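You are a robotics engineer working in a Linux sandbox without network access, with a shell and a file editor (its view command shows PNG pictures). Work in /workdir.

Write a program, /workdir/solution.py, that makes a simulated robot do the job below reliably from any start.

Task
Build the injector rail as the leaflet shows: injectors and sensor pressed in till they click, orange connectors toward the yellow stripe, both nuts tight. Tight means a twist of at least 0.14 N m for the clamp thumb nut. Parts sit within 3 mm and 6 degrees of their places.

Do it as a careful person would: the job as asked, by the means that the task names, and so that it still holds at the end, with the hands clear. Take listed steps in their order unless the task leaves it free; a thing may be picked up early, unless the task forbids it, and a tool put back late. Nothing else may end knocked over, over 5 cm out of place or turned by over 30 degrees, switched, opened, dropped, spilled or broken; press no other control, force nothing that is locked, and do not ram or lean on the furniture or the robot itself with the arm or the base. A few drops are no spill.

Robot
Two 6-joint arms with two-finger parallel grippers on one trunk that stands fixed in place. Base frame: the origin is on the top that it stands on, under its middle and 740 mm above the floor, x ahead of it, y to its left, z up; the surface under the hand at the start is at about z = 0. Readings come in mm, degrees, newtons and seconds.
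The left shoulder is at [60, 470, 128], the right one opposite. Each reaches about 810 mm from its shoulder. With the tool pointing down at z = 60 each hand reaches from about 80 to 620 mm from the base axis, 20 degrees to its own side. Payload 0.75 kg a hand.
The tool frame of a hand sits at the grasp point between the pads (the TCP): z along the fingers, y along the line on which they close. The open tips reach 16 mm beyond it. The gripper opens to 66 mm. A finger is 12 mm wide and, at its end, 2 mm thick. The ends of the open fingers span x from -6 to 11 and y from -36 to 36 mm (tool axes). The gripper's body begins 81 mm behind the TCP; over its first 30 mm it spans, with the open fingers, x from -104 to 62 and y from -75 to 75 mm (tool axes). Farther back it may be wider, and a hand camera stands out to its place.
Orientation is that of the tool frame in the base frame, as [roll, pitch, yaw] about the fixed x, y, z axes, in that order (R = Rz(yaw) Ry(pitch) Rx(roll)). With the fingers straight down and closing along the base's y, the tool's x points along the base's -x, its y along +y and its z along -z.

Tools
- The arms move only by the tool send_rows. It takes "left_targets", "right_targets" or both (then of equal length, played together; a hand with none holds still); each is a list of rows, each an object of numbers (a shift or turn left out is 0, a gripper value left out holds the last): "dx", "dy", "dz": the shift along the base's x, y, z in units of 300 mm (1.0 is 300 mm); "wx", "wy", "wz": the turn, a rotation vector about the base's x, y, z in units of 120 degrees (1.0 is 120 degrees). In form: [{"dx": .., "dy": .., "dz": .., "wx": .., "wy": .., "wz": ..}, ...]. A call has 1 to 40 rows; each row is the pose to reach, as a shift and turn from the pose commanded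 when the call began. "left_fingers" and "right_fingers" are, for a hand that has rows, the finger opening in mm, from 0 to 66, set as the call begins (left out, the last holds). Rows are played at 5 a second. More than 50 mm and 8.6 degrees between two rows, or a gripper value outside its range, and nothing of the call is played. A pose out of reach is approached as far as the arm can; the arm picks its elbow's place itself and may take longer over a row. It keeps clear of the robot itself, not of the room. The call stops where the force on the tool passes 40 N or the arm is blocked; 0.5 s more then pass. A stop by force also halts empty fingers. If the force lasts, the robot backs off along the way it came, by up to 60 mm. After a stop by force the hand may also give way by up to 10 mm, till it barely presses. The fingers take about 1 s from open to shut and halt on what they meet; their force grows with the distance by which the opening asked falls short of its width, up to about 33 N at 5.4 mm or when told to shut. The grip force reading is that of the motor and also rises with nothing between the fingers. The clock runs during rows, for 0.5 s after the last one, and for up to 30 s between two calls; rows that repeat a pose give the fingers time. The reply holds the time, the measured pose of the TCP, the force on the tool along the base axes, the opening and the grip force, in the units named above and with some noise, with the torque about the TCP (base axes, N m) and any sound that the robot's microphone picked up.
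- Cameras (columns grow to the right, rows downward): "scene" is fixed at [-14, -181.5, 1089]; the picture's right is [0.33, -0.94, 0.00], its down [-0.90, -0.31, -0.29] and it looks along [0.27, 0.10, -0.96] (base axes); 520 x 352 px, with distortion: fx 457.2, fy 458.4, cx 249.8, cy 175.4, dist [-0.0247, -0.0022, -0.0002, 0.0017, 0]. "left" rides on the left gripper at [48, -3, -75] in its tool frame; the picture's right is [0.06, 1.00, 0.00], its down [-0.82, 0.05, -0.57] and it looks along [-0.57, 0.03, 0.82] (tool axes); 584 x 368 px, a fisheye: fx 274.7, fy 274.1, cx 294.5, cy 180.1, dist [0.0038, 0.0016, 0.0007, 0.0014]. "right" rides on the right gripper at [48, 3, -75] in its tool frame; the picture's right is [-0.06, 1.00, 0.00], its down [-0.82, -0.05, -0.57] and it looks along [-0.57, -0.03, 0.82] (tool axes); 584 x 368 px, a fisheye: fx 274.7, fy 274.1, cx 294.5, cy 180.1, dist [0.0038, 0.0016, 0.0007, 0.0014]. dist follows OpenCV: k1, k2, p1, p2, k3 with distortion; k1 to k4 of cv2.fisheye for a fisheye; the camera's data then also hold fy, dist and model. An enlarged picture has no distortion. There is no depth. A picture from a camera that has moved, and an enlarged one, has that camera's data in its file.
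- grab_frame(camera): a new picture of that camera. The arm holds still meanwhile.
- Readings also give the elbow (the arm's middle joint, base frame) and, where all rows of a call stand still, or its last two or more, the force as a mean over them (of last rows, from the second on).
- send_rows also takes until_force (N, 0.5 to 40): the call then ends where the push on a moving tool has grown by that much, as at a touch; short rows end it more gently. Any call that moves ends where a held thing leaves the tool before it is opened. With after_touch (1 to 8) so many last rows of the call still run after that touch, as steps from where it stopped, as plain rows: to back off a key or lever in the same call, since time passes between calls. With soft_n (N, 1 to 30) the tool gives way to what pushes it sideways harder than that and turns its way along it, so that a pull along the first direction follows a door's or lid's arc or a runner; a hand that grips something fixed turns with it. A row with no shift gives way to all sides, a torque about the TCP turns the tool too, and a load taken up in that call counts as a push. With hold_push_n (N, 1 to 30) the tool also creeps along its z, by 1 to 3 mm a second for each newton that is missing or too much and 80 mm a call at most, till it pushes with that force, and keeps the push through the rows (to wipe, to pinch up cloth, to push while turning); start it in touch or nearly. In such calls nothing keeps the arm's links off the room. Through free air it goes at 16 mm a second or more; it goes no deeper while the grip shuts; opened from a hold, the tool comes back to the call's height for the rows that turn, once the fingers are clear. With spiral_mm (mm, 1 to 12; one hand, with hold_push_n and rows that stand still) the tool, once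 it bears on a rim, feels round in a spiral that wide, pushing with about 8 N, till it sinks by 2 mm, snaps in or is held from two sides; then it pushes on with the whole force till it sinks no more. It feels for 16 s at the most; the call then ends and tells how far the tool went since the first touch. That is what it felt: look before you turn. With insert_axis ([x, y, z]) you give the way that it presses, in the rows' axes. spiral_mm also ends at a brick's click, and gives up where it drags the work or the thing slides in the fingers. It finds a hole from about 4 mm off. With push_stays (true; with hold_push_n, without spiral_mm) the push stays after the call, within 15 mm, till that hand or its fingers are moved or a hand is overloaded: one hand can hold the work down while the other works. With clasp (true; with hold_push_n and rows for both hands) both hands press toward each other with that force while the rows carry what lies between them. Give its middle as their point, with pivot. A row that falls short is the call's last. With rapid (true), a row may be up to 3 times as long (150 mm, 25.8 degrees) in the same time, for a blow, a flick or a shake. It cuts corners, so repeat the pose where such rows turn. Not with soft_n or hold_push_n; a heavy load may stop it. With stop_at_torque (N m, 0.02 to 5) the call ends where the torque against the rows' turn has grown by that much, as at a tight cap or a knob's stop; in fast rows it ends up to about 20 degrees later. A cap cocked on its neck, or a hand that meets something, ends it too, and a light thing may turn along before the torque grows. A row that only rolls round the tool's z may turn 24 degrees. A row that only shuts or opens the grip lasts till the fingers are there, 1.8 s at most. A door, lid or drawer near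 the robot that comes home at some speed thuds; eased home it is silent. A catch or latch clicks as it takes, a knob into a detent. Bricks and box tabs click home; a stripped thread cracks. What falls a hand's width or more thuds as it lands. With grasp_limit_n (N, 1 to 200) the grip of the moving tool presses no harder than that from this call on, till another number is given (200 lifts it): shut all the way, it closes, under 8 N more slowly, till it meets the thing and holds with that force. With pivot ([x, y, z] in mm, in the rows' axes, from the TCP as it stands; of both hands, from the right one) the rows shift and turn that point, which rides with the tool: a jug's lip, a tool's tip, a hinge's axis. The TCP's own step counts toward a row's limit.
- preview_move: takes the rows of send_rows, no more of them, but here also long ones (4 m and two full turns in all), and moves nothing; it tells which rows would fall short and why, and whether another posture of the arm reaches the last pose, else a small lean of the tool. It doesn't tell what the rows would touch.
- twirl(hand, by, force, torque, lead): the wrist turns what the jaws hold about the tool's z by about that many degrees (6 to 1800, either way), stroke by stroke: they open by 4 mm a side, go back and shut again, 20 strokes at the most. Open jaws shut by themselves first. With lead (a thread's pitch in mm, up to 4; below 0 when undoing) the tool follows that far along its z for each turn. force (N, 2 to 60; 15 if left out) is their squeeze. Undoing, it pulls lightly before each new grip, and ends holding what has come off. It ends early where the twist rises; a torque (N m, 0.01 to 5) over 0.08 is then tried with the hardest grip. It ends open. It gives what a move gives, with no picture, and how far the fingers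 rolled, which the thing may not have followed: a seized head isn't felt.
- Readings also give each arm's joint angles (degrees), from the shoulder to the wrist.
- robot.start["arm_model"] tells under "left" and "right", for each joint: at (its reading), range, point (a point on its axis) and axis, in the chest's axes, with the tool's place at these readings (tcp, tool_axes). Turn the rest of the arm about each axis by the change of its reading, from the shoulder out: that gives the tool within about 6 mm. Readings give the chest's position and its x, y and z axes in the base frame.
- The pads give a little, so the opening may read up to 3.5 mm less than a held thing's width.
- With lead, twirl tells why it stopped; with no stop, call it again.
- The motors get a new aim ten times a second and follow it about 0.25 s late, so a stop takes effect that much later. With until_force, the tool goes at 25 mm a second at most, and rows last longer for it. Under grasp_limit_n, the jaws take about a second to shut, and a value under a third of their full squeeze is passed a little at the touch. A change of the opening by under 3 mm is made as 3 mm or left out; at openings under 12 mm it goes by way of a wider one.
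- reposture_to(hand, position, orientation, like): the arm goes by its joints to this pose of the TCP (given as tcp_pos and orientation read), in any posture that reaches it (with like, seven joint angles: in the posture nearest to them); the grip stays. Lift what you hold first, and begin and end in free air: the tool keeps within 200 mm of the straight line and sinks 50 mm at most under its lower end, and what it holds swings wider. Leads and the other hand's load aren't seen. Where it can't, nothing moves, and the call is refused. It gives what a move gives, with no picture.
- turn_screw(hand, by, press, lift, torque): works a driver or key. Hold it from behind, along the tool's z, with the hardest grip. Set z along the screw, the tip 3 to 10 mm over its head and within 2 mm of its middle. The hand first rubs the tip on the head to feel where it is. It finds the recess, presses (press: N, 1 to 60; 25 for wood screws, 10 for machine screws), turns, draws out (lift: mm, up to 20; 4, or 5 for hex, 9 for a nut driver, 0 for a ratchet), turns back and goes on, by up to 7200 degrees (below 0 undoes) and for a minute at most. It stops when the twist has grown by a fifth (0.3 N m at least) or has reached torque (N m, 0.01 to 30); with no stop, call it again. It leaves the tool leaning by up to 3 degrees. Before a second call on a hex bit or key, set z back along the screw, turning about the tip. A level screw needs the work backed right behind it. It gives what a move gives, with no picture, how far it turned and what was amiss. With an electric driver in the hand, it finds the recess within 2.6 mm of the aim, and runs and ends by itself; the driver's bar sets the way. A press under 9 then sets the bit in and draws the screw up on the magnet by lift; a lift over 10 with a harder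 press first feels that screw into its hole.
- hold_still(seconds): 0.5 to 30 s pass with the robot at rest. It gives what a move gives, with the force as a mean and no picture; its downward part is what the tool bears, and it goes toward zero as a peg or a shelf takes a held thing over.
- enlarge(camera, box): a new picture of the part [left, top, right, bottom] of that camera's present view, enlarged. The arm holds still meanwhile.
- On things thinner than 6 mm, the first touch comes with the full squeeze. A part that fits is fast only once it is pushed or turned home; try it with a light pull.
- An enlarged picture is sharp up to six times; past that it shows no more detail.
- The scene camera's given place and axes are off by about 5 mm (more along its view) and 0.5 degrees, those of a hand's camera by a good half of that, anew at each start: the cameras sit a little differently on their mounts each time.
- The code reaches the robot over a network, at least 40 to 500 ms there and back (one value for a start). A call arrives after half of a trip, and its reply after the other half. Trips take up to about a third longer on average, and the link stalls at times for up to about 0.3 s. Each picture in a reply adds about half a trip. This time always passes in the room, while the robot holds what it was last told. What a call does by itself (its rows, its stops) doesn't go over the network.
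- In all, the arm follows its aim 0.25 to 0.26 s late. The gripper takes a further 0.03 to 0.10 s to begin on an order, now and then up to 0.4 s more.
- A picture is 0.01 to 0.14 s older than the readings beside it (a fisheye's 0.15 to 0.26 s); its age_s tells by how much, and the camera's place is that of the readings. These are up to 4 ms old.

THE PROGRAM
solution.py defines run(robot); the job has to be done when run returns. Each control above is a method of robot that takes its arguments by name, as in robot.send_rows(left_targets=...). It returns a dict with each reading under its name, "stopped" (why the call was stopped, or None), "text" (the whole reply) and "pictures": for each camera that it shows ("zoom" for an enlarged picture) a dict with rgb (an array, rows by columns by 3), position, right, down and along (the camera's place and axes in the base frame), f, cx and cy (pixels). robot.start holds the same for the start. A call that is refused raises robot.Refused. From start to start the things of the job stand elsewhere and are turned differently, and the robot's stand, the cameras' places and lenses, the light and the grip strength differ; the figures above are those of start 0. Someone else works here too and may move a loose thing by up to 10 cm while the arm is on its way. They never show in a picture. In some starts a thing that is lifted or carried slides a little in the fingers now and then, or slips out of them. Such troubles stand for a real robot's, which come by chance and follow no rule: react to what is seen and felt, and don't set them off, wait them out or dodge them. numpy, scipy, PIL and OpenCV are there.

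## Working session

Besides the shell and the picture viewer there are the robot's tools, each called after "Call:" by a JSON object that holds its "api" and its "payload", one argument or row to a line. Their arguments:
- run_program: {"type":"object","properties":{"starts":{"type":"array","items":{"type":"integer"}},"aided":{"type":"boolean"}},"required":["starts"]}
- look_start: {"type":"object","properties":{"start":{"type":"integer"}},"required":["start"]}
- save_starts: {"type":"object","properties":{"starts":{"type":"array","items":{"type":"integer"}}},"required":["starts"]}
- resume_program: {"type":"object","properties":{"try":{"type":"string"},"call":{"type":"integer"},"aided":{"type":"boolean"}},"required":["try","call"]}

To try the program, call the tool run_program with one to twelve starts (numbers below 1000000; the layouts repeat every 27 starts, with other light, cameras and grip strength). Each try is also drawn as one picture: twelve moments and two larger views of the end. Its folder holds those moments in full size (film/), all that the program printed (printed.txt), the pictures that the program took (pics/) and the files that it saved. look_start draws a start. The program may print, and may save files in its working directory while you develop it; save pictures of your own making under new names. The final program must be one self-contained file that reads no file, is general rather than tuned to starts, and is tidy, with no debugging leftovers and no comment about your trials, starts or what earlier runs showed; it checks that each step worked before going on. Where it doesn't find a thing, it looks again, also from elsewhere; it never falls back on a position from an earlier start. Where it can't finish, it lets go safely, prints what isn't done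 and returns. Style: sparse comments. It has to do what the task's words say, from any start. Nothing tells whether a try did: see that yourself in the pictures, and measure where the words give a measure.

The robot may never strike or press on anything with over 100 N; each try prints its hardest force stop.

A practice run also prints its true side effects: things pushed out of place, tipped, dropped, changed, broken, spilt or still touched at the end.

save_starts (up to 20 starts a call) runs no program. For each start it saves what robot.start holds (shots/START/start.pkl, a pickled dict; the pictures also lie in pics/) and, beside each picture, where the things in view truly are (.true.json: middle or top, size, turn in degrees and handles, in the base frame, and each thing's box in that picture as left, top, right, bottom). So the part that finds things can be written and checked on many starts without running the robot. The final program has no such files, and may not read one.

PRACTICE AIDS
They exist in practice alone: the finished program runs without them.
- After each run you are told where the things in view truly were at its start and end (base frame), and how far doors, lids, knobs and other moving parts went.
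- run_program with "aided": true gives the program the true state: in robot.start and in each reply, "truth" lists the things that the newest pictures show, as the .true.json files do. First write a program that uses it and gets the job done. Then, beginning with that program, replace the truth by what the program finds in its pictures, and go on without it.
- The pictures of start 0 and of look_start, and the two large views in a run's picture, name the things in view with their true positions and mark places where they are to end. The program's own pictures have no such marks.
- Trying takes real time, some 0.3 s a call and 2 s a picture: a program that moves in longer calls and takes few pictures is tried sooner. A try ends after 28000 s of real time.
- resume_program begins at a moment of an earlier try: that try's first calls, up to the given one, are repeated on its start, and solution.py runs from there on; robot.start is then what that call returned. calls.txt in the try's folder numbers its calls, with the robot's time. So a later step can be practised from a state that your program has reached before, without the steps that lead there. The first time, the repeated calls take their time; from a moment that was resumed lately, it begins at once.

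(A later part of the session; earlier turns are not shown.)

```bash
cd /workdir; cat src/c_arm.py src/d_room.py
```

```text
# ---------------------------------------------------------------- the arms

UPPER_ARM, FOREARM, HAND, CRANK = 305.94, 300., 199.8, 11.31
LOWEST, HIGHEST = np.array([-165, -95, 22, -165, 12, -170]), np.array([165, 66, 172, 165, 123, 170])
# A soft joint's command less its angle, as it turns down and up: by friction alone, and per 100 mm of lever under gravity.
LAG = np.array([[-.16, -.35, -.63, -.14, -.24, -.18], [.14, .38, .05, .14, .16, .1]])
SAG = np.array([[0, -.52, 0, -.46, -.18, 0], [0, -.15, 0, -.46, -.26, 0]])
STIFFNESS = np.array([2.9, 4.2, 7.2, 1.5, 4.5, .7])  # N m per degree
SHOULDER_JOINT, ROLL_JOINT = np.eye(6)[[1, 5]]
PAD = 3.3  # the middle of the fingertips along the tool's x
BITE = (PAD, 0, 12)  # where a held part swivels between the pads


class Trouble(Exception):
    """A step did not work out."""


class Stopped(Trouble):
    """The robot broke a move off."""


class Missing(Trouble):
    """A thing is not to be seen where it was."""


def skeleton(q):
    """Elbow, wrist and tool pose, from the shoulder."""
    R = turn(Z * q[0])
    elbow = (R @ turn(Y * (q[1] + CRANK)))[:, 2] * UPPER_ARM
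    R = R @ turn(Y * (q[1] + q[2]))
    wrist = elbow + R[:, 2] * FOREARM
    R = R @ turn(Z * q[3]) @ turn(Y * q[4]) @ turn(Z * q[5])
    return elbow, wrist, pose(R, wrist + R[:, 2] * HAND)


def joints(T):
    """The joint angles for one tool pose, or for a stack of them."""
    x, y, z = np.moveaxis(T[..., :3, 3] - T[..., :3, 2] * HAND, -1, 0)
    waist = np.arctan2(y, x)
    bend = np.arccos(np.clip((x * x + y * y + z * z - UPPER_ARM ** 2 - FOREARM ** 2) / (2 * UPPER_ARM * FOREARM), -1, 1))
    lean = np.arctan2(np.hypot(x, y), z) - np.arctan2(FOREARM * np.sin(bend), UPPER_ARM + FOREARM * np.cos(bend))
    a, b, c = np.moveaxis(T[..., :3, :3], (-2, -1), (0, 1))
    a, b = np.cos(waist) * a + np.sin(waist) * b, np.cos(waist) * b - np.sin(waist) * a
    a, c = np.cos(lean + bend) * a - np.sin(lean + bend) * c, np.sin(lean + bend) * a + np.cos(lean + bend) * c
    q = np.stack([waist, lean, bend, np.arctan2(b[2], a[2]), np.arccos(np.clip(c[2], -1, 1)), np.arctan2(c[1], -c[0])], -1)
    return np.degrees(q) + (0, -CRANK, CRANK, 0, 0, 0)


def levers(q):
    elbow, wrist, T = skeleton(q)
    forearm, side = unit(wrist - elbow), turn(Z * q[0])[:, 1]
    hand = np.cross(Z, T[:3, 2])
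    return np.array([0, np.cross(Z, .2 * elbow + .8 * wrist + 50 * T[:3, 2]) @ side / 100, 0, hand @ forearm, hand @ unit(np.cross(forearm, T[:3, 2])), 0])


class Arm:
    """Poses are true ones: the readings, put right by error (joint offsets, base shift, camera mount) and by the height felt at a spot."""

    def __init__(self, robot, side):
        self.robot, self.side, self.sign = robot, side, 1 if side == 'left' else -1
        self.base, self.wall = shift(60, 470 * self.sign, 128), np.inf
        self.error, self.felt = np.zeros(15), 0.
        self.lens = Picture(robot.start['pictures'][side])
        self.note(robot.start)
        self.bracket = inv(self.tool) @ self.lens.given
        self.lag, self.heard = LAG.copy(), ''
        self.held, self.hold, self.taken_at, self.parked = None, None, None, False
        self.recall()

    def note(self, reply):
        r, p, y = reply[self.side + '_orientation']
        self.q = joints(inv(self.base) @ pose(turn(Z * y) @ turn(Y * p) @ turn(X * r), reply[self.side + '_tcp_pos']))
        self.carrier = None
        self.opening, self.squeeze, self.force, self.torque = (
            np.array(reply[self.side + key]) for key in ('_opening', '_finger_force', '_force', '_ft_torque'))
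        self.reply = reply #dev

    def recall(self):
        """Works out the commanded posture from the motors' effort, after the robot has changed it."""
        self.aim, self.doubt = self.pushing(self.q, -self.force, -self.torque), 1.

    def tool_at(self, q, error=None):
        e = self.error if error is None else error
        return shift(*e[6:9] + Z * self.felt) @ self.base @ skeleton(q + e[:6])[2]

    def mount(self, error=None):
        e = self.error if error is None else error
        return self.bracket @ pose(turn(e[12:]), e[9:12])

    @property
    def tool(self):
        return self.tool_at(self.q)

    def solve(self, T):
        return wrap(joints(shift(*-self.error[6:9] - Z * self.felt - self.base[:3, 3]) @ T) - self.error[:6])

    def elbow_room(self, q):
        """The gap between the elbow and the wall on the left."""
        return self.wall - 25 - self.base[1, 3] - UPPER_ARM * np.sin(np.radians(q[..., 1] + CRANK)) * np.sin(np.radians(q[..., 0]))

    def reaches(self, T, spare=0):
        q = self.solve(T)
        return bool((q > LOWEST + spare).all() and (q < HIGHEST - spare).all() and self.elbow_room(q) > 22 + 5 * spare)

    def within_reach(self, T):
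        """T, leaning outward about the fingertips as far as the arm is too short for it."""
        for _ in range(80):
            if self.solve(T)[2] > LOWEST[2]:
                break
            T = nudge(T, np.r_[0, 0, 0, .4 * unit(np.cross(T[:3, 2], T[:3, 3] - self.base[:3, 3]))], BITE)
        return T

    def play(self, path, opening=None, **options):
        """Commands joint postures as rows; false if they ended at the torque asked for."""
        for first in range(0, len(path), 40):
            start, rows = skeleton(self.aim)[2], []
            for q in path[first:first + 40]:
                d = difference(skeleton(q)[2], start) / np.repeat((300, 120), 3)
                rows.append(dict(zip(('dx', 'dy', 'dz', 'wx', 'wy', 'wz'), d.tolist())))
            if opening is not None:
                options[self.side + '_fingers'] = float(opening)
            reply = self.robot.send_rows(**{self.side + '_targets': rows}, **options)
            self.note(reply)
            self.aim, why = q, reply['stopped']
            self.heard += reply['text'].partition('heard:')[2].partition('\n')[0]
            if why:
                log('  STOP', why, self.force, self.reply[self.side + '_ft_torque']) #dev
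                self.note(self.robot.send_rows(**{self.side + '_targets': [{}] * 2}))
                self.recall()
                if 'stop_at_torque' not in options:
                    raise Stopped('the %s arm was stopped: %s' % (self.side, why))
                return False
            if 'out of reach' in reply['text']:
                log('  SHORT', difference(self.tool, self.tool_at(q)), self.q) #dev
                self.recall()
                if norm(difference(self.tool, self.tool_at(q))[:3]) > 15:
                    raise Stopped('the %s arm fell short' % self.side)
        return True

    def steps(self, a, b, pace=40.):
        """Postures from a to b, evenly by the joints, none more than pace mm from the last."""
        n = 1
        while True:
            path = [a + (b - a) * k / n for k in range(n + 1)]
            poses = [skeleton(q)[2] for q in path]
            moves = np.array([difference(B, A) for A, B in zip(poses, poses[1:])])
            over = max(norm(moves[:, :3], axis=1).max() / pace, norm(moves[:, 3:], axis=1).max() / 7.5)
            if over <= 1:
                return path[1:]
            n = int(n * over) + 1

    def lead(self, q, way):
        """The command that brings the joints to q, each turning its way (-1, 1) or resting within its friction (0)."""
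        low, high = self.lag + SAG * levers(q)
        return q + (low + high) / 2 + way * (high - low) / 2

    def jacobian(self, q, point=(0, 0, 0)):
        return np.array([difference(self.tool_at(q + .01 * e), self.tool_at(q), point) * 100 for e in np.eye(6)]).T

    def pushing(self, q, force, torque=(0, 0, 0), point=(0, 0, 0)):
        """The command with which the tool's point, blocked at q, presses with this force."""
        return self.lead(q, 0) + np.r_[np.degrees(force) / 1000, torque] @ self.jacobian(q, point) / STIFFNESS

    def drive(self, goals, pace=40., learn=.12, relax=True):
        """Goes through these postures and comes to rest in the last; from its miss it learns the joints' lag."""
        path, last, aim, way = [], self.q, self.aim, np.zeros(6)
        for q in goals:
            if q is not last:
                way = np.sign(q - last) * (np.abs(q - last) > .02)
            ahead = self.lead(q, way)
            path += self.steps(aim, ahead, pace)
            last, aim = q, ahead
        self.play(path + [aim, aim] + [self.lead(last, 0)] * relax)
        miss = (last - self.q).clip(-.7, .7) * np.abs(way)
        self.lag = (self.lag + learn * miss * np.array([way < 0, way > 0])).clip(LAG - .9, LAG + .9)
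        if learn:
            self.aim, self.doubt = self.aim - .5 * self.doubt * miss, .6 * self.doubt

    def arrive(self, goals):
        """Drives through free air; after a wide miss, the commanded posture is worked out anew."""
        self.drive(goals)
        if norm(difference(self.tool, self.tool_at(goals[-1]))[:3]) > 7 and self.q[2] > 40:
            log('  RESYNC', self.q - goals[-1]) #dev
            self.lag = LAG.copy()
            self.recall()
            self.drive(goals[-1:])

    def line(self, T, pace=12., **options):
        start = self.tool
        d = difference(T, start)
        n = int(max(norm(d[:3]) / pace, norm(d[3:]) / 6)) + 1
        self.drive([self.solve(self.within_reach(nudge(start, d * k / n))) for k in range(1, n + 1)], **options)

    def settle(self, T, point=(0, 0, 0), across=.6, along=1.2, tilt=1., tries=12):
        """Brings the tool's point to its place in T, with as few joints as will do; along is the slack on the shoulder's arc."""
        if tries and norm(difference(T, self.tool, point)[:3]) > 4:
            self.line(T, 6)
        arc = self.jacobian(self.q, point)[:, 1]
        weight = (np.eye(6) - np.outer(arc / arc[2] * (1, 1, 0, 1, 1, 1), np.eye(6)[2])) / np.c_[[across, across, along, tilt, tilt, tilt]]
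        misses, lag = [], self.lag
        while True:
            d = weight @ difference(T, self.tool, point)
            misses.append(max(norm(d[:2]), abs(d[2]), norm(d[3:])))
            if misses[-1] < 1 or len(misses) > tries:
                return misses[-1] < 1
            if len(misses) > 4 and min(misses[-4:]) > max(2, .9 * min(misses[:-4])):  # something is in the way
                log('  BLOCKED', np.array(misses), self.force) #dev
                self.lag = lag
                return False
            J = weight @ self.jacobian(self.q, point)
            choices = []
            for moving in itertools.product((0, 1), repeat=6):
                change = np.linalg.lstsq(J * moving, d, rcond=None)[0] * moving
                choices.append((norm(d - J @ change) ** 2 + .006 * ((J * moving) ** 2).sum(), change))
            change = min(choices[1:], key=lambda c: c[0])[1]
            self.drive([self.q + change], learn=.4)

    def dipped(self, q, depth, point=(0, 0, 0)):
        """The posture that is lower by the shoulder alone: the other joints stay stuck, so the tool keeps its line."""
        return q - SHOULDER_JOINT * depth / self.jacobian(q, point)[2, 1]

    def dip(self, depth, point=(0, 0, 0), **options):
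        self.drive([self.dipped(self.q, depth, point)], pace=2.5, learn=0, **options)

    def touch(self, points):
        """Dips till the lowest of these points of the tool bears on something, and gives its height there, or None."""
        def height():
            return apply(self.tool, points)[:, 2].min()

        start, aim, rate = height(), self.lead(self.q, SHOULDER_JOINT), -self.jacobian(self.q, BITE)[2, 1]
        for angle in np.arange(.7, 16 / rate + 1, .35):
            self.play([aim + SHOULDER_JOINT * angle] * 2)
            log('      touch %.2f %.2f %.2f' % (angle, height(), angle - (start - height()) / rate), self.force) #dev
            if angle - (start - height()) / rate > .65:
                self.push(0)
                return height()

    def push(self, force, point=(0, 0, 0)):
        aim = self.pushing(self.q, -Z * force, point=point)
        self.play(self.steps(self.aim, aim, 4) + [aim] * 2)

    def stroke(self, force):
        """Presses down with this force for a moment."""
        rest, aim = self.aim, self.pushing(self.q, -Z * force)
        self.play(self.steps(rest, aim, 9) + [aim] * 3 + self.steps(aim, rest, 18))

    def roll(self, angle, pace=22., **options):
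        """Turns the last joint alone, to that angle."""
        aim = self.aim + ROLL_JOINT * (angle - self.q[5])
        return self.play(list(np.linspace(self.aim, aim, int(abs(angle - self.q[5]) / pace) + 2)[1:]) + [aim] * 2, **options)

    def grip(self, opening, force=200, rows=2):
        self.play([self.aim] * rows, opening, grasp_limit_n=force)

    @property
    def gripping(self):
        return self.opening > 4 and self.squeeze > 1

    def look(self, point=None, size=150):
        """A picture from the hand: the whole view, or size mm round a point."""
        if point is None:
            picture = Picture(self.robot.grab_frame(camera=self.side)['pictures'][self.side])
        else:
            c = apply(inv(self.tool @ self.mount()), point)
            height, width = self.lens.rgb.shape[:2]
            half = np.clip(self.lens.f * np.arctan2(size / 2, norm(c)), 45, height / 2 - 1)
            u = self.lens.project(c)[0].clip(half, (width - half - 1, height - half - 1))
            picture = Picture(self.robot.enlarge(camera=self.side, box=np.r_[u - half, u + half].tolist())['pictures']['zoom'])
        if self.carrier is None:
            self.carrier = inv(picture.given) @ self.base @ skeleton(self.q)[2]
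        self.q = picture.q = joints(inv(self.base) @ picture.given @ self.carrier)
        picture.pose = self.tool @ self.mount()
        return picture

    def view(self, point, distance, R, above=0):
        """The tool pose with axes R whose camera sees a point from that far, so many degrees above the picture's middle."""
        camera = pose(R) @ self.mount() @ spin(X * above)
        return pose(R, point - camera[:3, 2] * distance - camera[:3, 3])


# ---------------------------------------------------------------- what stands in the way

SHAPES['long block'] = [box((-100, 100), (-35, 35), (0, 32), 'wood')]
SHAPES['square block'] = [box((-30, 30), (-30, 30), (0, 20), 'wood')]
SHAPES['leaflet'] = [Solid([(x, y, z) for x in (-215, 215) for y, z in ((-6, 0), (134, 275), (197, 0))])]
SHAPES['pole'] = [rod(48, 0, 50), Solid(np.vstack([ring(32, 40), ring(60, 700, -150)]))]
SHAPES['foot'] = [rod(108, 0, 22), rod(62, 0, 170)]
SHAPES['wall'] = [box((0, 100), (-1000, 1000), (0, 900))]


def lattice(xs, ys, zs, gap):
    axes = [np.linspace(a, b, int(abs(b - a) / gap) + 2) for a, b in (xs, ys, zs)]
    P = np.array(list(itertools.product(*axes)))
    return P[((P == P.min(0)) | (P == P.max(0))).any(1)]


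def cloud(shape, gap=5):
    """Points on the edges and faces of a shape."""
    out = []
    for s in shape:
        if s.planes is not None and len(s.points) == 8:
            out.append(lattice(*zip(s.points.min(0), s.points.max(0)), gap))
        elif s.planes is not None:
            low, high = s.points[:40:4], s.points[-40::4]
            out += [s.points[::4]] + [low + (high - low) * t for t in np.linspace(0, 1, int((high - low)[0, 2] / gap) + 2)]
    return np.vstack(out)


PALM = (-30, 30), (-76, 76), (-112, -74)
HAND_BODY = np.vstack([lattice(*PALM, 12), lattice((30, 63), (-10, 10), (-95, -66), 10),
                       lattice((-105, -40), (-23, 23), (-140, -80), 14), lattice((-35, 35), (-35, 35), (-230, -112), 20)])
FINGER = np.array([(np.interp(-z, (-16, 20, 48, 74), np.array((-1.7, -16.4, -28, -22)) * (1 - a) + np.array((8.3, 16.9, 27, 22)) * a),
                    np.interp(-z, (-16, 20, 48, 74), np.array((0, 4, 6, 6)) * (1 - b) + np.array((2, 14, 24, 25)) * b), z)
                   for z in np.arange(16, -75, -4.5) for a in np.linspace(0, 1, 3 if z > 0 else 7) for b in (0, 1)])


def hand_points(opening):
    one = FINGER + Y * opening / 2
    return np.vstack([one, one * (1, -1, 1), HAND_BODY])


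class Thing:
    def __init__(self, kind, T):
        self.kind, self.T, self.shape = kind, T, SHAPES[kind]
        self.seat = None  # its pose on the rail, once it has been stood there
        self.clicked = False
        corners = np.vstack([s.points for s in self.shape])
        self.centre = (corners.min(0) + corners.max(0)) / 2
        self.radius = norm(corners - self.centre, axis=1).max()

    @cached_property
    def cloud(self):
        return cloud(self.shape)

    @property
    def middle(self):
        return apply(self.T, self.centre)

    def bottom(self, T):
        return apply(T, self.cloud)[:, 2].min()

    def distance(self, points, limit=30.):
        points = points[norm(points - self.middle, axis=1) < self.radius + limit]
        if len(points):
            points = apply(inv(self.T), points)
            for s in self.shape:
                if s.planes is not None:
                    limit = min(limit, (points @ s.planes[:, :3].T + s.planes[:, 3]).max(1).min())
        return limit


def clearance(points, things, limit=30.):
    return min([limit] + [t.distance(points, limit) for t in things])
```

```bash
cd /workdir; cat src/e_detect.py src/e_zcalib.py src/f_move.py src/g_plan.py
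```

```text
# ---------------------------------------------------------------- spotting things by their colours

# Redness and yellowness, against the table's, at a colour's paler and deeper end; tolerance; least brightness.
TINTS = {'red': ((.45, -.08), (1.2, -.1), .16, -1.5), 'orange': ((.33, .35), (.6, .85), .12, -1.2), 'yellow': ((.07, .55), (.1, 1.2), .12, -.8),
         'brass': ((.08, .29), (.2, .7), .07, -1), 'wood': ((.1, .14), (.13, .2), .05, -.7), 'green': ((-.28, .12), (-.9, .45), .15, -1.5),
         'blue': ((-.25, -.4), (-.55, -.9), .15, -1.2), 'steel': ((-.06, -.12), (-.1, -.24), .05, -.6), 'white': ((-.03, -.09), (-.06, -.14), .05, -.1)}


def patch(xs, ys, z):
    return np.array(list(itertools.product(xs, ys, [z])), float)


def border(x0, x1, y0, y1, z, out):
    """Points round a rectangle, that far outside it: as many at its ends as along its sides."""
    xs, ys = np.linspace(x0, x1, 7)[1:-1], np.linspace(y0, y1, 7)[1:-1]
    return np.vstack([patch(xs, (y0 - out, y1 + out), z), patch((x0 - out, x1 + out), ys, z)])


def lying(radius, roll=0):
    return shift(0, 0, radius) @ spin(Y * 90) @ spin(Z * roll)


FACE = spin(X * 63.2)
# For each kind: where it shows which colour, or does not; the first colour is the one to go by.
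LOOKS = {
    'leaflet': [('white', apply(FACE, border(-210, 210, 0, 297, 0, -9))), ('not white', apply(FACE, border(-210, 210, 0, 297, 0, 14))),
                ('not white', patch(range(-200, 201, 50), [-8], 0)), ('white', apply(FACE, patch(range(-200, 201, 50), [8], 0)))],
    'rail': [('red', border(-108, 146, -17, 17, 32, -4)), ('not red', border(-108, 146, -17, 17, 20, 12)), ('yellow', patch(range(-72, 73, 18), [-32], 4))],
    'long block': [('wood', border(-100, 100, -35, 35, 30, -4)), ('not wood', border(-100, 100, -35, 35, 24, 7))],
    'square block': [('wood', border(-30, 30, -30, 30, 18, -4)), ('not wood', border(-30, 30, -30, 30, 14, 7))],
    'bar': [('steel', border(-106, 106, -11, 11, 8, -3)), ('not steel', border(-106, 106, -11, 11, 6, 5)), ('not steel', patch(PORTS, [0], 8))],
    'injector': [('orange', patch((-3, 3), (16, 21), 48)), ('black', np.vstack([ring(8, z, n=6) for z in (44, 56)])),
                 ('brass', np.vstack([ring(1.5, z, n=2) for z in (67, 74)])), ('not black', ring(18, 50, n=6))],
    'sensor': [('blue', np.vstack([ring(5, z, n=4) for z in (25, 33)])), ('brass', np.vstack([ring(2, 5, n=3), ring(4, 14, n=3)])), ('black', ring(2, 43, n=3))],
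    'nut': [('brass', ring(7.5, 13, n=8)), ('not brass', ring(17, 10, n=10)), ('not black', ring(17, 10, n=10))],
    'seal': [('green', ring(6.5, 7, n=8)), ('not green', ring(15, 5, n=8))],
}
RESTS = {'injector': [lying(11, -10), lying(11, 190), shift(0, 0, 3)], 'sensor': [lying(10.4)], 'seal': [np.eye(4)], 'nut': [np.eye(4)]}
TUMBLED = {'seal': [lying(9)], 'nut': [lying(11), shift(0, 0, 16) @ spin(X * 180)]}
TABLE = np.stack(np.meshgrid(np.arange(-60., 720, 4), np.arange(-680., 681, 4), [0.], indexing='ij'), -1)[:, :, 0]


class View:
    """A wide picture as maps of colours; fingers, arms and the leaflet are left out."""

    def __init__(self, picture, leaflets=()):
        self.picture, self.eye = picture, inv(picture.pose)
        r, g, b = np.log(cv2.GaussianBlur(picture.rgb.astype('f4'), (0, 0), .6) + 8).transpose(2, 0, 1)
        tone = np.dstack([r - g, g - b, (r + g + b) / 3])
        self.clear = np.pad(np.ones(np.array(r.shape) - 2, 'f4'), 1)
        for leaflet in leaflets:
            corners = leaflet.shape[0].points
            edges = np.vstack([np.linspace(p, q, 9) for p, q in itertools.combinations(corners, 2)])
            c = apply(self.eye @ leaflet.T, edges)
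            if (c[:, 2] > 0).any():
                outer = cv2.convexHull(picture.project(c[c[:, 2] > 0]).astype('i4'))
                cv2.fillConvexPoly(self.clear, outer, 0)
        at, weight = self.pixels(TABLE[25:120:2, 40:-40:2].reshape(-1, 3))
        table = tone[at][weight > 0] if (weight > 0).sum() > 30 else tone.reshape(-1, 3)
        tone -= np.median(table[table[:, 2] > np.percentile(table[:, 2], 85) - .5], 0)
        self.maps = {'black': (-(tone[..., 2] + .5) / .3).clip(0, 1)}
        for colour, (pale, deep, tolerance, darkest) in TINTS.items():
            d, span = tone[..., :2] - pale, np.subtract(deep, pale)
            d -= (d @ span / (span @ span)).clip(0, 1)[..., None] * span
            self.maps[colour] = np.exp(-(d ** 2).sum(2) / tolerance ** 2) * ((tone[..., 2] - darkest) / .2).clip(0, 1)
        for colour in ('steel', 'white'):
            self.maps[colour][picture.rgb.min(2) > 238] = 1
        self.maps.update({'not ' + colour: 1 - m for colour, m in self.maps.items()})
        bulk = cv2.morphologyEx((self.maps['black'] > .3).astype('u1'), cv2.MORPH_OPEN, np.ones((25, 25)))
        for _ in range(12):
            bulk = cv2.dilate(bulk, np.ones((5, 5))) & (self.maps['black'] > .1)
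        self.clear *= 1 - cv2.dilate(bulk, np.ones((3, 3)))

    def pixels(self, points):
        """Where points show, and how well: near and steep is best."""
        c = apply(self.eye, points)
        u = (self.picture.project(c) + .5).clip(0, np.array(self.clear.shape[::-1]) - 1).astype(int)
        at = u[:, 1], u[:, 0]
        return at, self.clear[at] * (c[:, 2] > 10) * (400 * self.picture.pose[2, 3] / (c * c).sum(1)) ** 6


def shown(views, colour, points):
    """The share of those points (along the last axis but one) in sight that show a colour."""
    total, weight = 0, 1e-12
    for view in views:
        at, w = view.pixels(points.reshape(-1, 3))
        total, weight = total + w * view.maps[colour][at], weight + w
    share, seen = (total / weight).reshape(points.shape[:-1]), (weight > 1e-9).reshape(points.shape[:-1])
    return share.mean(-1) / (.8 * seen.mean(-1) + .2)


def ground(points, things):
    """The height of the flat tops under these points."""
    top = np.zeros(points.shape[:-1])
    for thing in things:
        p = apply(inv(thing.T), points)
        for s in thing.shape:
            low, high = s.points.min(0), s.points.max(0)
            if len(s.points) == 8 and high[0] - low[0] > 50:
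                top = np.maximum(top, ((p > low) & (p < high))[..., :2].all(-1) * (high[2] + thing.T[2, 3]))
    return top


def spot(kind, views, supports=(), near=None):
    """Where the views show things of a kind, on the table or on the supports: (score, pose), best first."""
    chance, found = np.random.default_rng(0), []
    level = ground(TABLE, supports)
    for rest in RESTS.get(kind, [np.eye(4)]):
        key = apply(rest, LOOKS[kind][0][1].mean(0))
        rest = shift(-key[0], -key[1], 0) @ rest
        probes = [(colour, apply(rest, points)) for colour, points in LOOKS[kind]]
        radius = max(norm(points[:, :2], axis=1).max() for _, points in probes)
        size = np.ptp(probes[0][1][:, :2], axis=0).prod() / 16
        mask = (shown(views, probes[0][0], (TABLE + Z * (level + key[2])[..., None])[:, :, None]) > .35).astype('u1')
        count, labels = cv2.connectedComponents(cv2.dilate(mask, np.ones((3, 3))))

        def judge(H):
            c, s = np.cos(H[:, 3:]), np.sin(H[:, 3:])
            shares = [shown(views, colour, H[:, None, :3] + np.dstack([c * p[:, 0] - s * p[:, 1], s * p[:, 0] + c * p[:, 1], 0 * c + p[:, 2]]))
                      for colour, p in probes]
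            return np.sqrt(shares[0] * np.prod(np.array(shares[1:]) + .03, 0) ** (1 / (len(shares) - 1)))

        for label in range(1, count):
            if mask[labels == label].sum() < max(2, size / 5):
                continue
            cells = np.c_[TABLE[labels == label][:, :2], level[labels == label]]
            n = int(radius * 30)
            H = np.c_[cells[chance.integers(len(cells), size=n)], chance.uniform(0, 2 * np.pi, n)]
            if near is not None:
                H = np.r_[apply(near, key * (1, 1, 0)), np.radians(heading(near[:3, 0]))] + chance.normal(0, (12, 12, 0, .03), (500, 4))
            for sigma in np.array([6, 4, 2.5, 1.5, 1]) * max(.5, radius / 70):
                H = np.repeat(H[np.argsort(-judge(H))[:12]], 20, 0)
                H[np.arange(240) % 20 > 0] += chance.normal(0, sigma * np.array([1, 1, 0, 1 / radius]), (228, 4))
            scores = judge(H)
            x, y, z, yaw = H[scores.argmax()]
            found.append((scores.max(), shift(x, y, z) @ spin(Z * np.degrees(yaw)) @ rest))
    return sorted(found, key=lambda f: -f[0])


# ---------------------------------------------------------------- calibration


class Calibration:
    """A Kalman filter over both arms' errors and the rail's place (x, y, z, turn)."""

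    def __init__(self, arms, rail):
        self.arms, self.rail = arms, rail
        spread = [1.2, .6, .6, 3, 2.5, 3, 2, 2, 1.5, 2.5, 2.5, 3.5, .3, .3, .3]
        self.x, self.P = np.zeros(34), np.diag(np.r_[spread, spread, 1, 1, 1, 1]) ** 2
        self.place_rail(rail.T)

    def place_rail(self, T, spread=(12, 12, .3, 2)):
        self.x[30:] = T[0, 3], T[1, 3], 0, heading(T[:3, 0])
        self.P[30:], self.P[:, 30:] = 0, 0
        self.P[30:, 30:] = np.diag(spread) ** 2
        self.publish()

    def publish(self):
        self.arms[0].error, self.arms[1].error = self.x[:15], self.x[15:30]
        self.rail.T = pose(turn(Z * self.x[33]), self.x[30:33])

    def linearised(self, arm, picture, T, centre, own_fingers=False):
        """How far T, as seen in the picture, is from what the state foretells, and how that changes with the state."""
        seen, first = inv(picture.pose) @ T, 15 * self.arms.index(arm)

        def miss(x):
            tool = arm.tool_at(picture.q, x[first:first + 15])
            foretold = tool if own_fingers else pose(turn(Z * x[33]), x[30:33])
            return difference(tool @ arm.mount(x[first:first + 15]) @ seen, foretold, centre)

        now = miss(self.x)
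        return now, np.array([(miss(self.x + .01 * e) - now) * 100 for e in np.eye(34)]).T

    def update(self, arm, picture, fit, own_fingers=False):
        miss, J = self.linearised(arm, picture, fit.T, fit.centre, own_fingers)
        noise = 4 * inv(fit.info + 1e-4 * np.eye(6)) + np.diag([.25, .25, .3, .12, .12, .12]) ** 2
        S = J @ self.P @ J.T + noise
        if miss @ inv(S) @ miss > 60:
            return False
        K = self.P @ J.T @ inv(S)
        self.x, self.P = self.x - K @ miss, self.P - K @ J @ self.P
        self.publish()
        return True

    def follow(self, arm, picture, fit, play=1.):
        """Learns from a sight of the rail, which may have slid a little, or else have been moved."""
        self.P[30:, 30:] += np.diag([.7, .7, 0, .3]) ** 2 * play
        if not self.update(arm, picture, fit):
            log('  RAIL MOVED') #dev
            self.place_rail(fit.T)
            self.update(arm, picture, fit)


# ---------------------------------------------------------------- moving about


class Mover:
    """Keeps the arms clear of the things."""

    def __init__(self, robot):
        self.robot = robot
        self.arms = [Arm(robot, 'left'), Arm(robot, 'right')]
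        self.things = [Thing('pole', np.eye(4))] + [Thing('foot', shift(60, y, 0)) for y in (470, -470)]
        self.things += [Thing('wall', shift(780, 0, 0)), Thing('wall', spin(Z * 90))]
        self.place_wall()

    def place_wall(self):
        """The bench stands in a corner; the wall on the left is taken to be just past the arm's foot, or past the outermost thing."""
        y = self.arms[0].wall = max([590] + [thing.middle[1] + 190 for thing in self.of(*PLACES)])
        self.of('wall')[1].T[1, 3] = y

    def of(self, *kinds):
        return [t for t in self.things if t.kind in kinds]

    def others(self, *but):
        return [t for t in self.things if t not in but]

    def room(self, arm, q, floor=30., enough=25.):
        """The least gap between the arm, with what it holds, and the things or a floor."""
        elbow, wrist, _ = skeleton(q + arm.error[:6])
        tool = arm.tool_at(q)
        points = hand_points(arm.opening)
        if arm.held:
            points = np.vstack([points, apply(arm.hold, arm.held.cloud)])
        points = apply(tool, points)
        things = self.others(arm.held)
        gap = min(clearance(points, things, enough), points[:, 2].min() - floor + enough, arm.elbow_room(q))
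        forearm = apply(arm.base, np.linspace(elbow, wrist, 12))
        return min(gap, clearance(forearm, [t for t in things if t.kind != 'foot'], enough + 40) - 40)

    def raised(self, arm, q, height):
        """Postures that lift the tool to a height, giving way where the arm is too short or too near the wall."""
        out, T = [q], arm.tool_at(q)
        while T[2, 3] < height - 1:
            T = arm.within_reach(shift(0, 0, min(15, height - T[2, 3])) @ T)
            for _ in range(12):
                if arm.reaches(T):
                    break
                inward = unit((arm.base[:3, 3] - T[:3, 3]) * (1, 1, 0))
                if arm.solve(T)[2] < LOWEST[2]:
                    T = shift(*3 * inward) @ T
                elif arm.elbow_room(arm.solve(T)) <= 22:
                    T = shift(*-3 * inward) @ T
                else:
                    T = nudge(T, np.r_[0, 0, 0, np.cross(Z, inward) * (1.5 if arm.solve(T)[4] > HIGHEST[4] else -1.5)])
            if not arm.reaches(T) or np.abs(arm.solve(T) - out[-1]).max() > 25:
                break
            out.append(arm.solve(T))
        return out

    def free(self, arm, a, b, gap):
        return all(self.room(arm, q) >= gap for q in [a] + arm.steps(a, b, 20)[::-1])

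    def route(self, arm, goal):
        """The legs of a way to a posture: up, across and down."""
        low = min(arm.tool[2, 3], arm.tool_at(goal)[2, 3])
        chance = np.random.default_rng(0)
        for gap, detours in ((24, 0), (14, 0), (14, 25), (5, 25)):
            for height in low + np.array([0, 25, 50, 85, 130, 190]):
                up, down = self.raised(arm, arm.q, height), self.raised(arm, goal, height)[::-1]
                if min(self.room(arm, up[-1]), self.room(arm, down[0])) < gap:
                    continue
                if min(self.room(arm, q, 0) - min(3, self.room(arm, ends, 0) - 1) for leg, ends in ((up, arm.q), (down, goal)) for q in leg) < 0:
                    continue
                if self.free(arm, up[-1], down[0], gap):
                    return up[1:], down[:1], down[1:]
                for _ in range(detours):
                    via = ((up[-1] + down[0]) / 2 + chance.normal(0, (15, 25, 25, 15, 20, 50)) - (0, 20, 0, 0, 0, 0)).clip(LOWEST, HIGHEST)
                    if self.free(arm, via, up[-1], gap) and self.free(arm, via, down[0], gap):
                        return up[1:], [via, down[0]], down[1:]
        raise Trouble('no clear way for the %s arm' % arm.side)

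    def go(self, arm, T):
        T = arm.within_reach(T)
        if not arm.reaches(T, -1):
            raise Trouble('out of reach')
        for other in self.arms:
            if other is not arm and not other.parked:
                self.park(other)
        self.travel(arm, T)
        arm.parked = False

    def park(self, arm):
        self.travel(arm, pose(downward(), (270, 470 * arm.sign, 260)))
        arm.parked = True

    def travel(self, arm, T):
        arm.felt = 0.
        arm.arrive([q for leg in self.route(arm, arm.solve(T)) for q in leg + leg[-1:]])
# ---------------------------------------------------------------- choosing grasps

# For each part: height of the grasp on its axis, how far the fingertips go past it, the opening to come with and to shut to, squeeze.
GRIPS = {'seal': (8, 3, 29, 14.5, 200), 'injector': (71.5, 4.5, 27, 0, 20), 'sensor': (30, 4.5, 32, 0, 20),
         'bar': (4, 1, 33, 0, 15), 'nut': (10, 6.5, 33, 0, 10)}
WIDTH = {'seal': 18, 'injector': 9, 'sensor': 21, 'bar': 22, 'nut': 22}  # between the fingers
NOZZLE = 13
SINK = {'injector': 22, 'sensor': 8}  # how far the hand goes on down once the part has entered its port


def upright(T):
    return T[2, 2] > .7


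def inverted(T):
    return T[2, 2] < -.7


def turned(seat, step=15):
    return [seat @ spin(Z * a) for a in range(0, 360, step)]


def grasp_pose(kind, azimuth, lean, height):
    """The tool's pose in the part's frame."""
    depth, pad = GRIPS[kind][1], 0 if kind == 'nut' else PAD
    if kind in ('seal', 'bar', 'nut') and abs(lean) < 60:
        depth -= (8.3 - pad) * abs(np.sin(np.radians(lean)))
    return pose(downward(azimuth, lean), Z * height) @ shift(-pad, 0, depth - 16)


def grasps(kind, T, final):
    """Grasps of a part that rests at T, each with how awkward it is; only final ones can take it to its place."""
    height, up = GRIPS[kind][0] - 2.5 * (kind == 'seal' and not final), heading(T[2, :2])
    if kind == 'bar':
        return [(shift(x, 0, 0) @ grasp_pose(kind, azimuth, lean, height), abs(lean) / 15 + abs(x) / 4)
                for azimuth in (0, 180) for lean in (0, -12, 12, -24, 24) + (-40, 40) * (not final) for x in (0,) + (-40, 40) * (not final)]
    if kind in TUMBLED and final and not upright(T):
        return []
    if kind == 'nut' and inverted(T):
        over = shift(0, 0, 18) @ spin(X * 180)
        return [(over @ G, cost) for G, cost in grasps(kind, T @ over, final)]
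    if upright(T):
        level = [azimuth for azimuth in up + np.arange(0, 360, 15) if abs(T[2, :3] @ downward(azimuth)[:, 1]) < .1]
        most = {'nut': 0, 'seal': 24}.get(kind, 90) if final else 90
        return [(grasp_pose(kind, azimuth, lean, height), abs(lean) / 8 + (lean / 10) ** 2 * (final and kind == 'seal'))
                for azimuth in level for lean in (0, -12, 12, -24, 24, 40, -49) if abs(lean) <= most]
    if kind in TUMBLED:
        ways = [(0, lean, height) for lean in (40, 49, 70, 90, 115)]
    else:
        heights = [height] + [NOZZLE] * (kind == 'injector' and not final)
        ways = list(itertools.product((0, -15, 15, -30, 30), (45, 52, 60, 70, 90) + (110, 130) * (not final), heights))
    return [(grasp_pose(kind, up + side + roll, lean * sign, at), abs(roll) / 12 + abs(lean - 56) / 20 + 3 * (sign < 0 and kind == 'injector') + 3 * (at != height))
            for side, sign in ((0, 1), (180, -1)) for roll, lean, at in ways]


class Planner(Mover):
    def __init__(self, robot):
        super().__init__(robot)
        self.tried = []
        blade = FINGER[::5] + 16 * Y
        self.hull = np.vstack([lattice(*PALM, 40), lattice((30, 63), (-10, 10), (-95, -66), 40), lattice((-105, -40), (-23, 23), (-140, -80), 70),
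                               blade, blade * (1, -1, 1)])

    def strain(self, arm, poses, fine=False):
        """How near the arm is to its limits, its foot and the wall, at these poses and just over them; for fine work a bent elbow is steadier."""
        q = np.array([arm.solve(poses), arm.solve(shift(0, 0, 25) @ poses)])
        q[1, ..., 2] = q[1, ..., 2].clip(LOWEST[2])
        hand = self.hull @ poses[..., :3, :3].swapaxes(-1, -2) + poses[..., None, :3, 3] - arm.base[:3, 3] * (1, 1, 0)
        foot = np.hypot((np.hypot(hand[..., 0], hand[..., 1]) - 104).clip(0), (hand[..., 2] - 72).clip(0)).min(-1) - 8
        spare = np.concatenate([np.minimum(q - LOWEST, HIGHEST - q).min(0), np.stack([foot, arm.elbow_room(q).min(0) - 22], -1)], -1)
        cost = (1 - spare / (10, 10, 22, 20, 12, 10, 14, 30)).clip(0) @ (2, 2, 4, 2, 2, 3, 5, 2) + (35 - q[0, ..., 4]).clip(0) / 8
        return np.where(spare.min(-1) < 0, np.inf, cost + fine * (68 - q[0, ..., 2]).clip(0) / 4)

    def staleness(self, poses):
        """A cost for each time that such tool poses have been tried before."""
        return 2 * sum((norm(poses[..., :3, 3] - T[:3, 3], axis=-1) < 10) & ((poses[..., :3, :3] * T[:3, :3]).sum((-1, -2)) > 2.6) for T in self.tried)

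    def crowding(self, T, opening, thing, lenient=False):
        """How near the open hand is to other things, at T and on its way there."""
        points, floor = apply(T, hand_points(opening)), min(0, thing.bottom(thing.T))
        if points[:, 2].min() < floor + 1 or apply(T, HAND_BODY)[:, 2].min() < floor + 9 - 4 * lenient:
            return np.inf
        gap = clearance(np.vstack([points, points[::2] + 12 * Z, points[1::2] + 25 * Z]), self.others(thing), 10)
        return np.inf if gap < 1.5 - lenient else (10 - gap) / 3

    def gape(self, T, thing):
        """The cost of coming at a thing, and the opening to come with; in a tight spot the backs of the fingers may brush what is beside it."""
        wide, width = GRIPS[thing.kind][2], WIDTH[thing.kind]
        cost = self.crowding(T, wide, thing)
        return (cost, wide) if cost < np.inf else (3 * self.crowding(T, width, thing) + 2, width + 6)

    def carry(self, thing, T, targets, limit=np.inf, fine=False):
        """The best way to take a thing from T to one of the target poses: (cost, arm, grasp, target), or None."""
        opening, targets, best, options = GRIPS[thing.kind][2], np.array(targets), None, []
        for G, cost in grasps(thing.kind, T, fine):
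            for arm in self.arms:
                total = cost + self.strain(arm, T @ G) + self.strain(arm, targets @ G, fine) + self.staleness(T @ G) + self.staleness(targets @ G)
                options += [(total[k], arm, G, k) for k in np.flatnonzero(total < limit)]
        at_pick, weighed, sunk = {}, 0, shift(0, 0, -SINK.get(thing.kind, 0) * fine)
        for total, arm, G, k in sorted(options, key=lambda o: o[0]):
            if total >= limit or (best and weighed > 60):
                break
            if id(G) not in at_pick:
                at_pick[id(G)] = self.gape(T @ G, thing)[0]
            total += at_pick[id(G)]
            if total < limit:
                total += self.crowding(sunk @ targets[k] @ G, opening - 3, thing)
                weighed += 1
            if total < limit:
                limit, best = total, (total, arm, G, targets[k])
        return best

    def free_spots(self, thing, goal):
        """Places on the table that both the arm nearest the thing and the arm nearest its goal reach, best first."""
        giver, taker = (min(self.arms, key=lambda arm: norm(arm.base[:3, 3] - p)) for p in (thing.middle, goal))
        spots, out = [], []
        for x, y in itertools.product(range(120, 500, 25), range(-400, 401, 25)):
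            away = {arm: norm(arm.base[:2, 3] - (x, y)) for arm in self.arms}
            farthest = max(away[giver], away[taker], 480)
            if farthest < 580 and min(away.values()) > 260:
                gap = clearance(ring(thing.radius * .7, 8, x, y, 12), self.others(thing), 70)
                if gap > 22:
                    spots.append((farthest / 15 - gap / 10 + norm(thing.middle[:2] - (x, y)) / 400, x, y))
        for _, x, y in sorted(spots):
            if all(np.hypot(x - u, y - v) > 60 for u, v in out):
                out.append((x, y))
        return out[:10]

    def relay(self, thing, targets, limit):
        """The best first leg to a free spot on the table from where a thing can go on to its targets, or None."""
        if limit < 2.5:
            return None
        round_one, spots = thing.kind in TUMBLED, self.free_spots(thing, targets[0, :3, 3])
        usual = max(RESTS.get(thing.kind, [np.eye(4)])[:2], key=lambda R: R[2, :3] @ thing.T[2, :3])
        best = None
        # A seal or nut that cannot be stood up at once is first laid on its side, facing a better way.
        for rest in [usual] + TUMBLED.get(thing.kind, [])[:not upright(thing.T)]:
            direct = rest is usual
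            rest = shift(*-apply(rest, thing.centre)[:2], 0) @ rest
            for count, (x, y) in enumerate(spots):
                for yaw in [0] if round_one and direct else range(0, 360, 30):
                    T = shift(x, y, 0) @ spin(Z * yaw) @ rest
                    second = self.carry(thing, T, targets if direct else turned(shift(x, y, 0), 30), limit, fine=direct)
                    first = second and self.carry(thing, thing.T, turned(T) if round_one else [T], (limit - second[0]) * 2)
                    if first:
                        limit, best = second[0] + first[0] / 2, first
                if best and count >= 2:
                    break
            if best:
                return best
```

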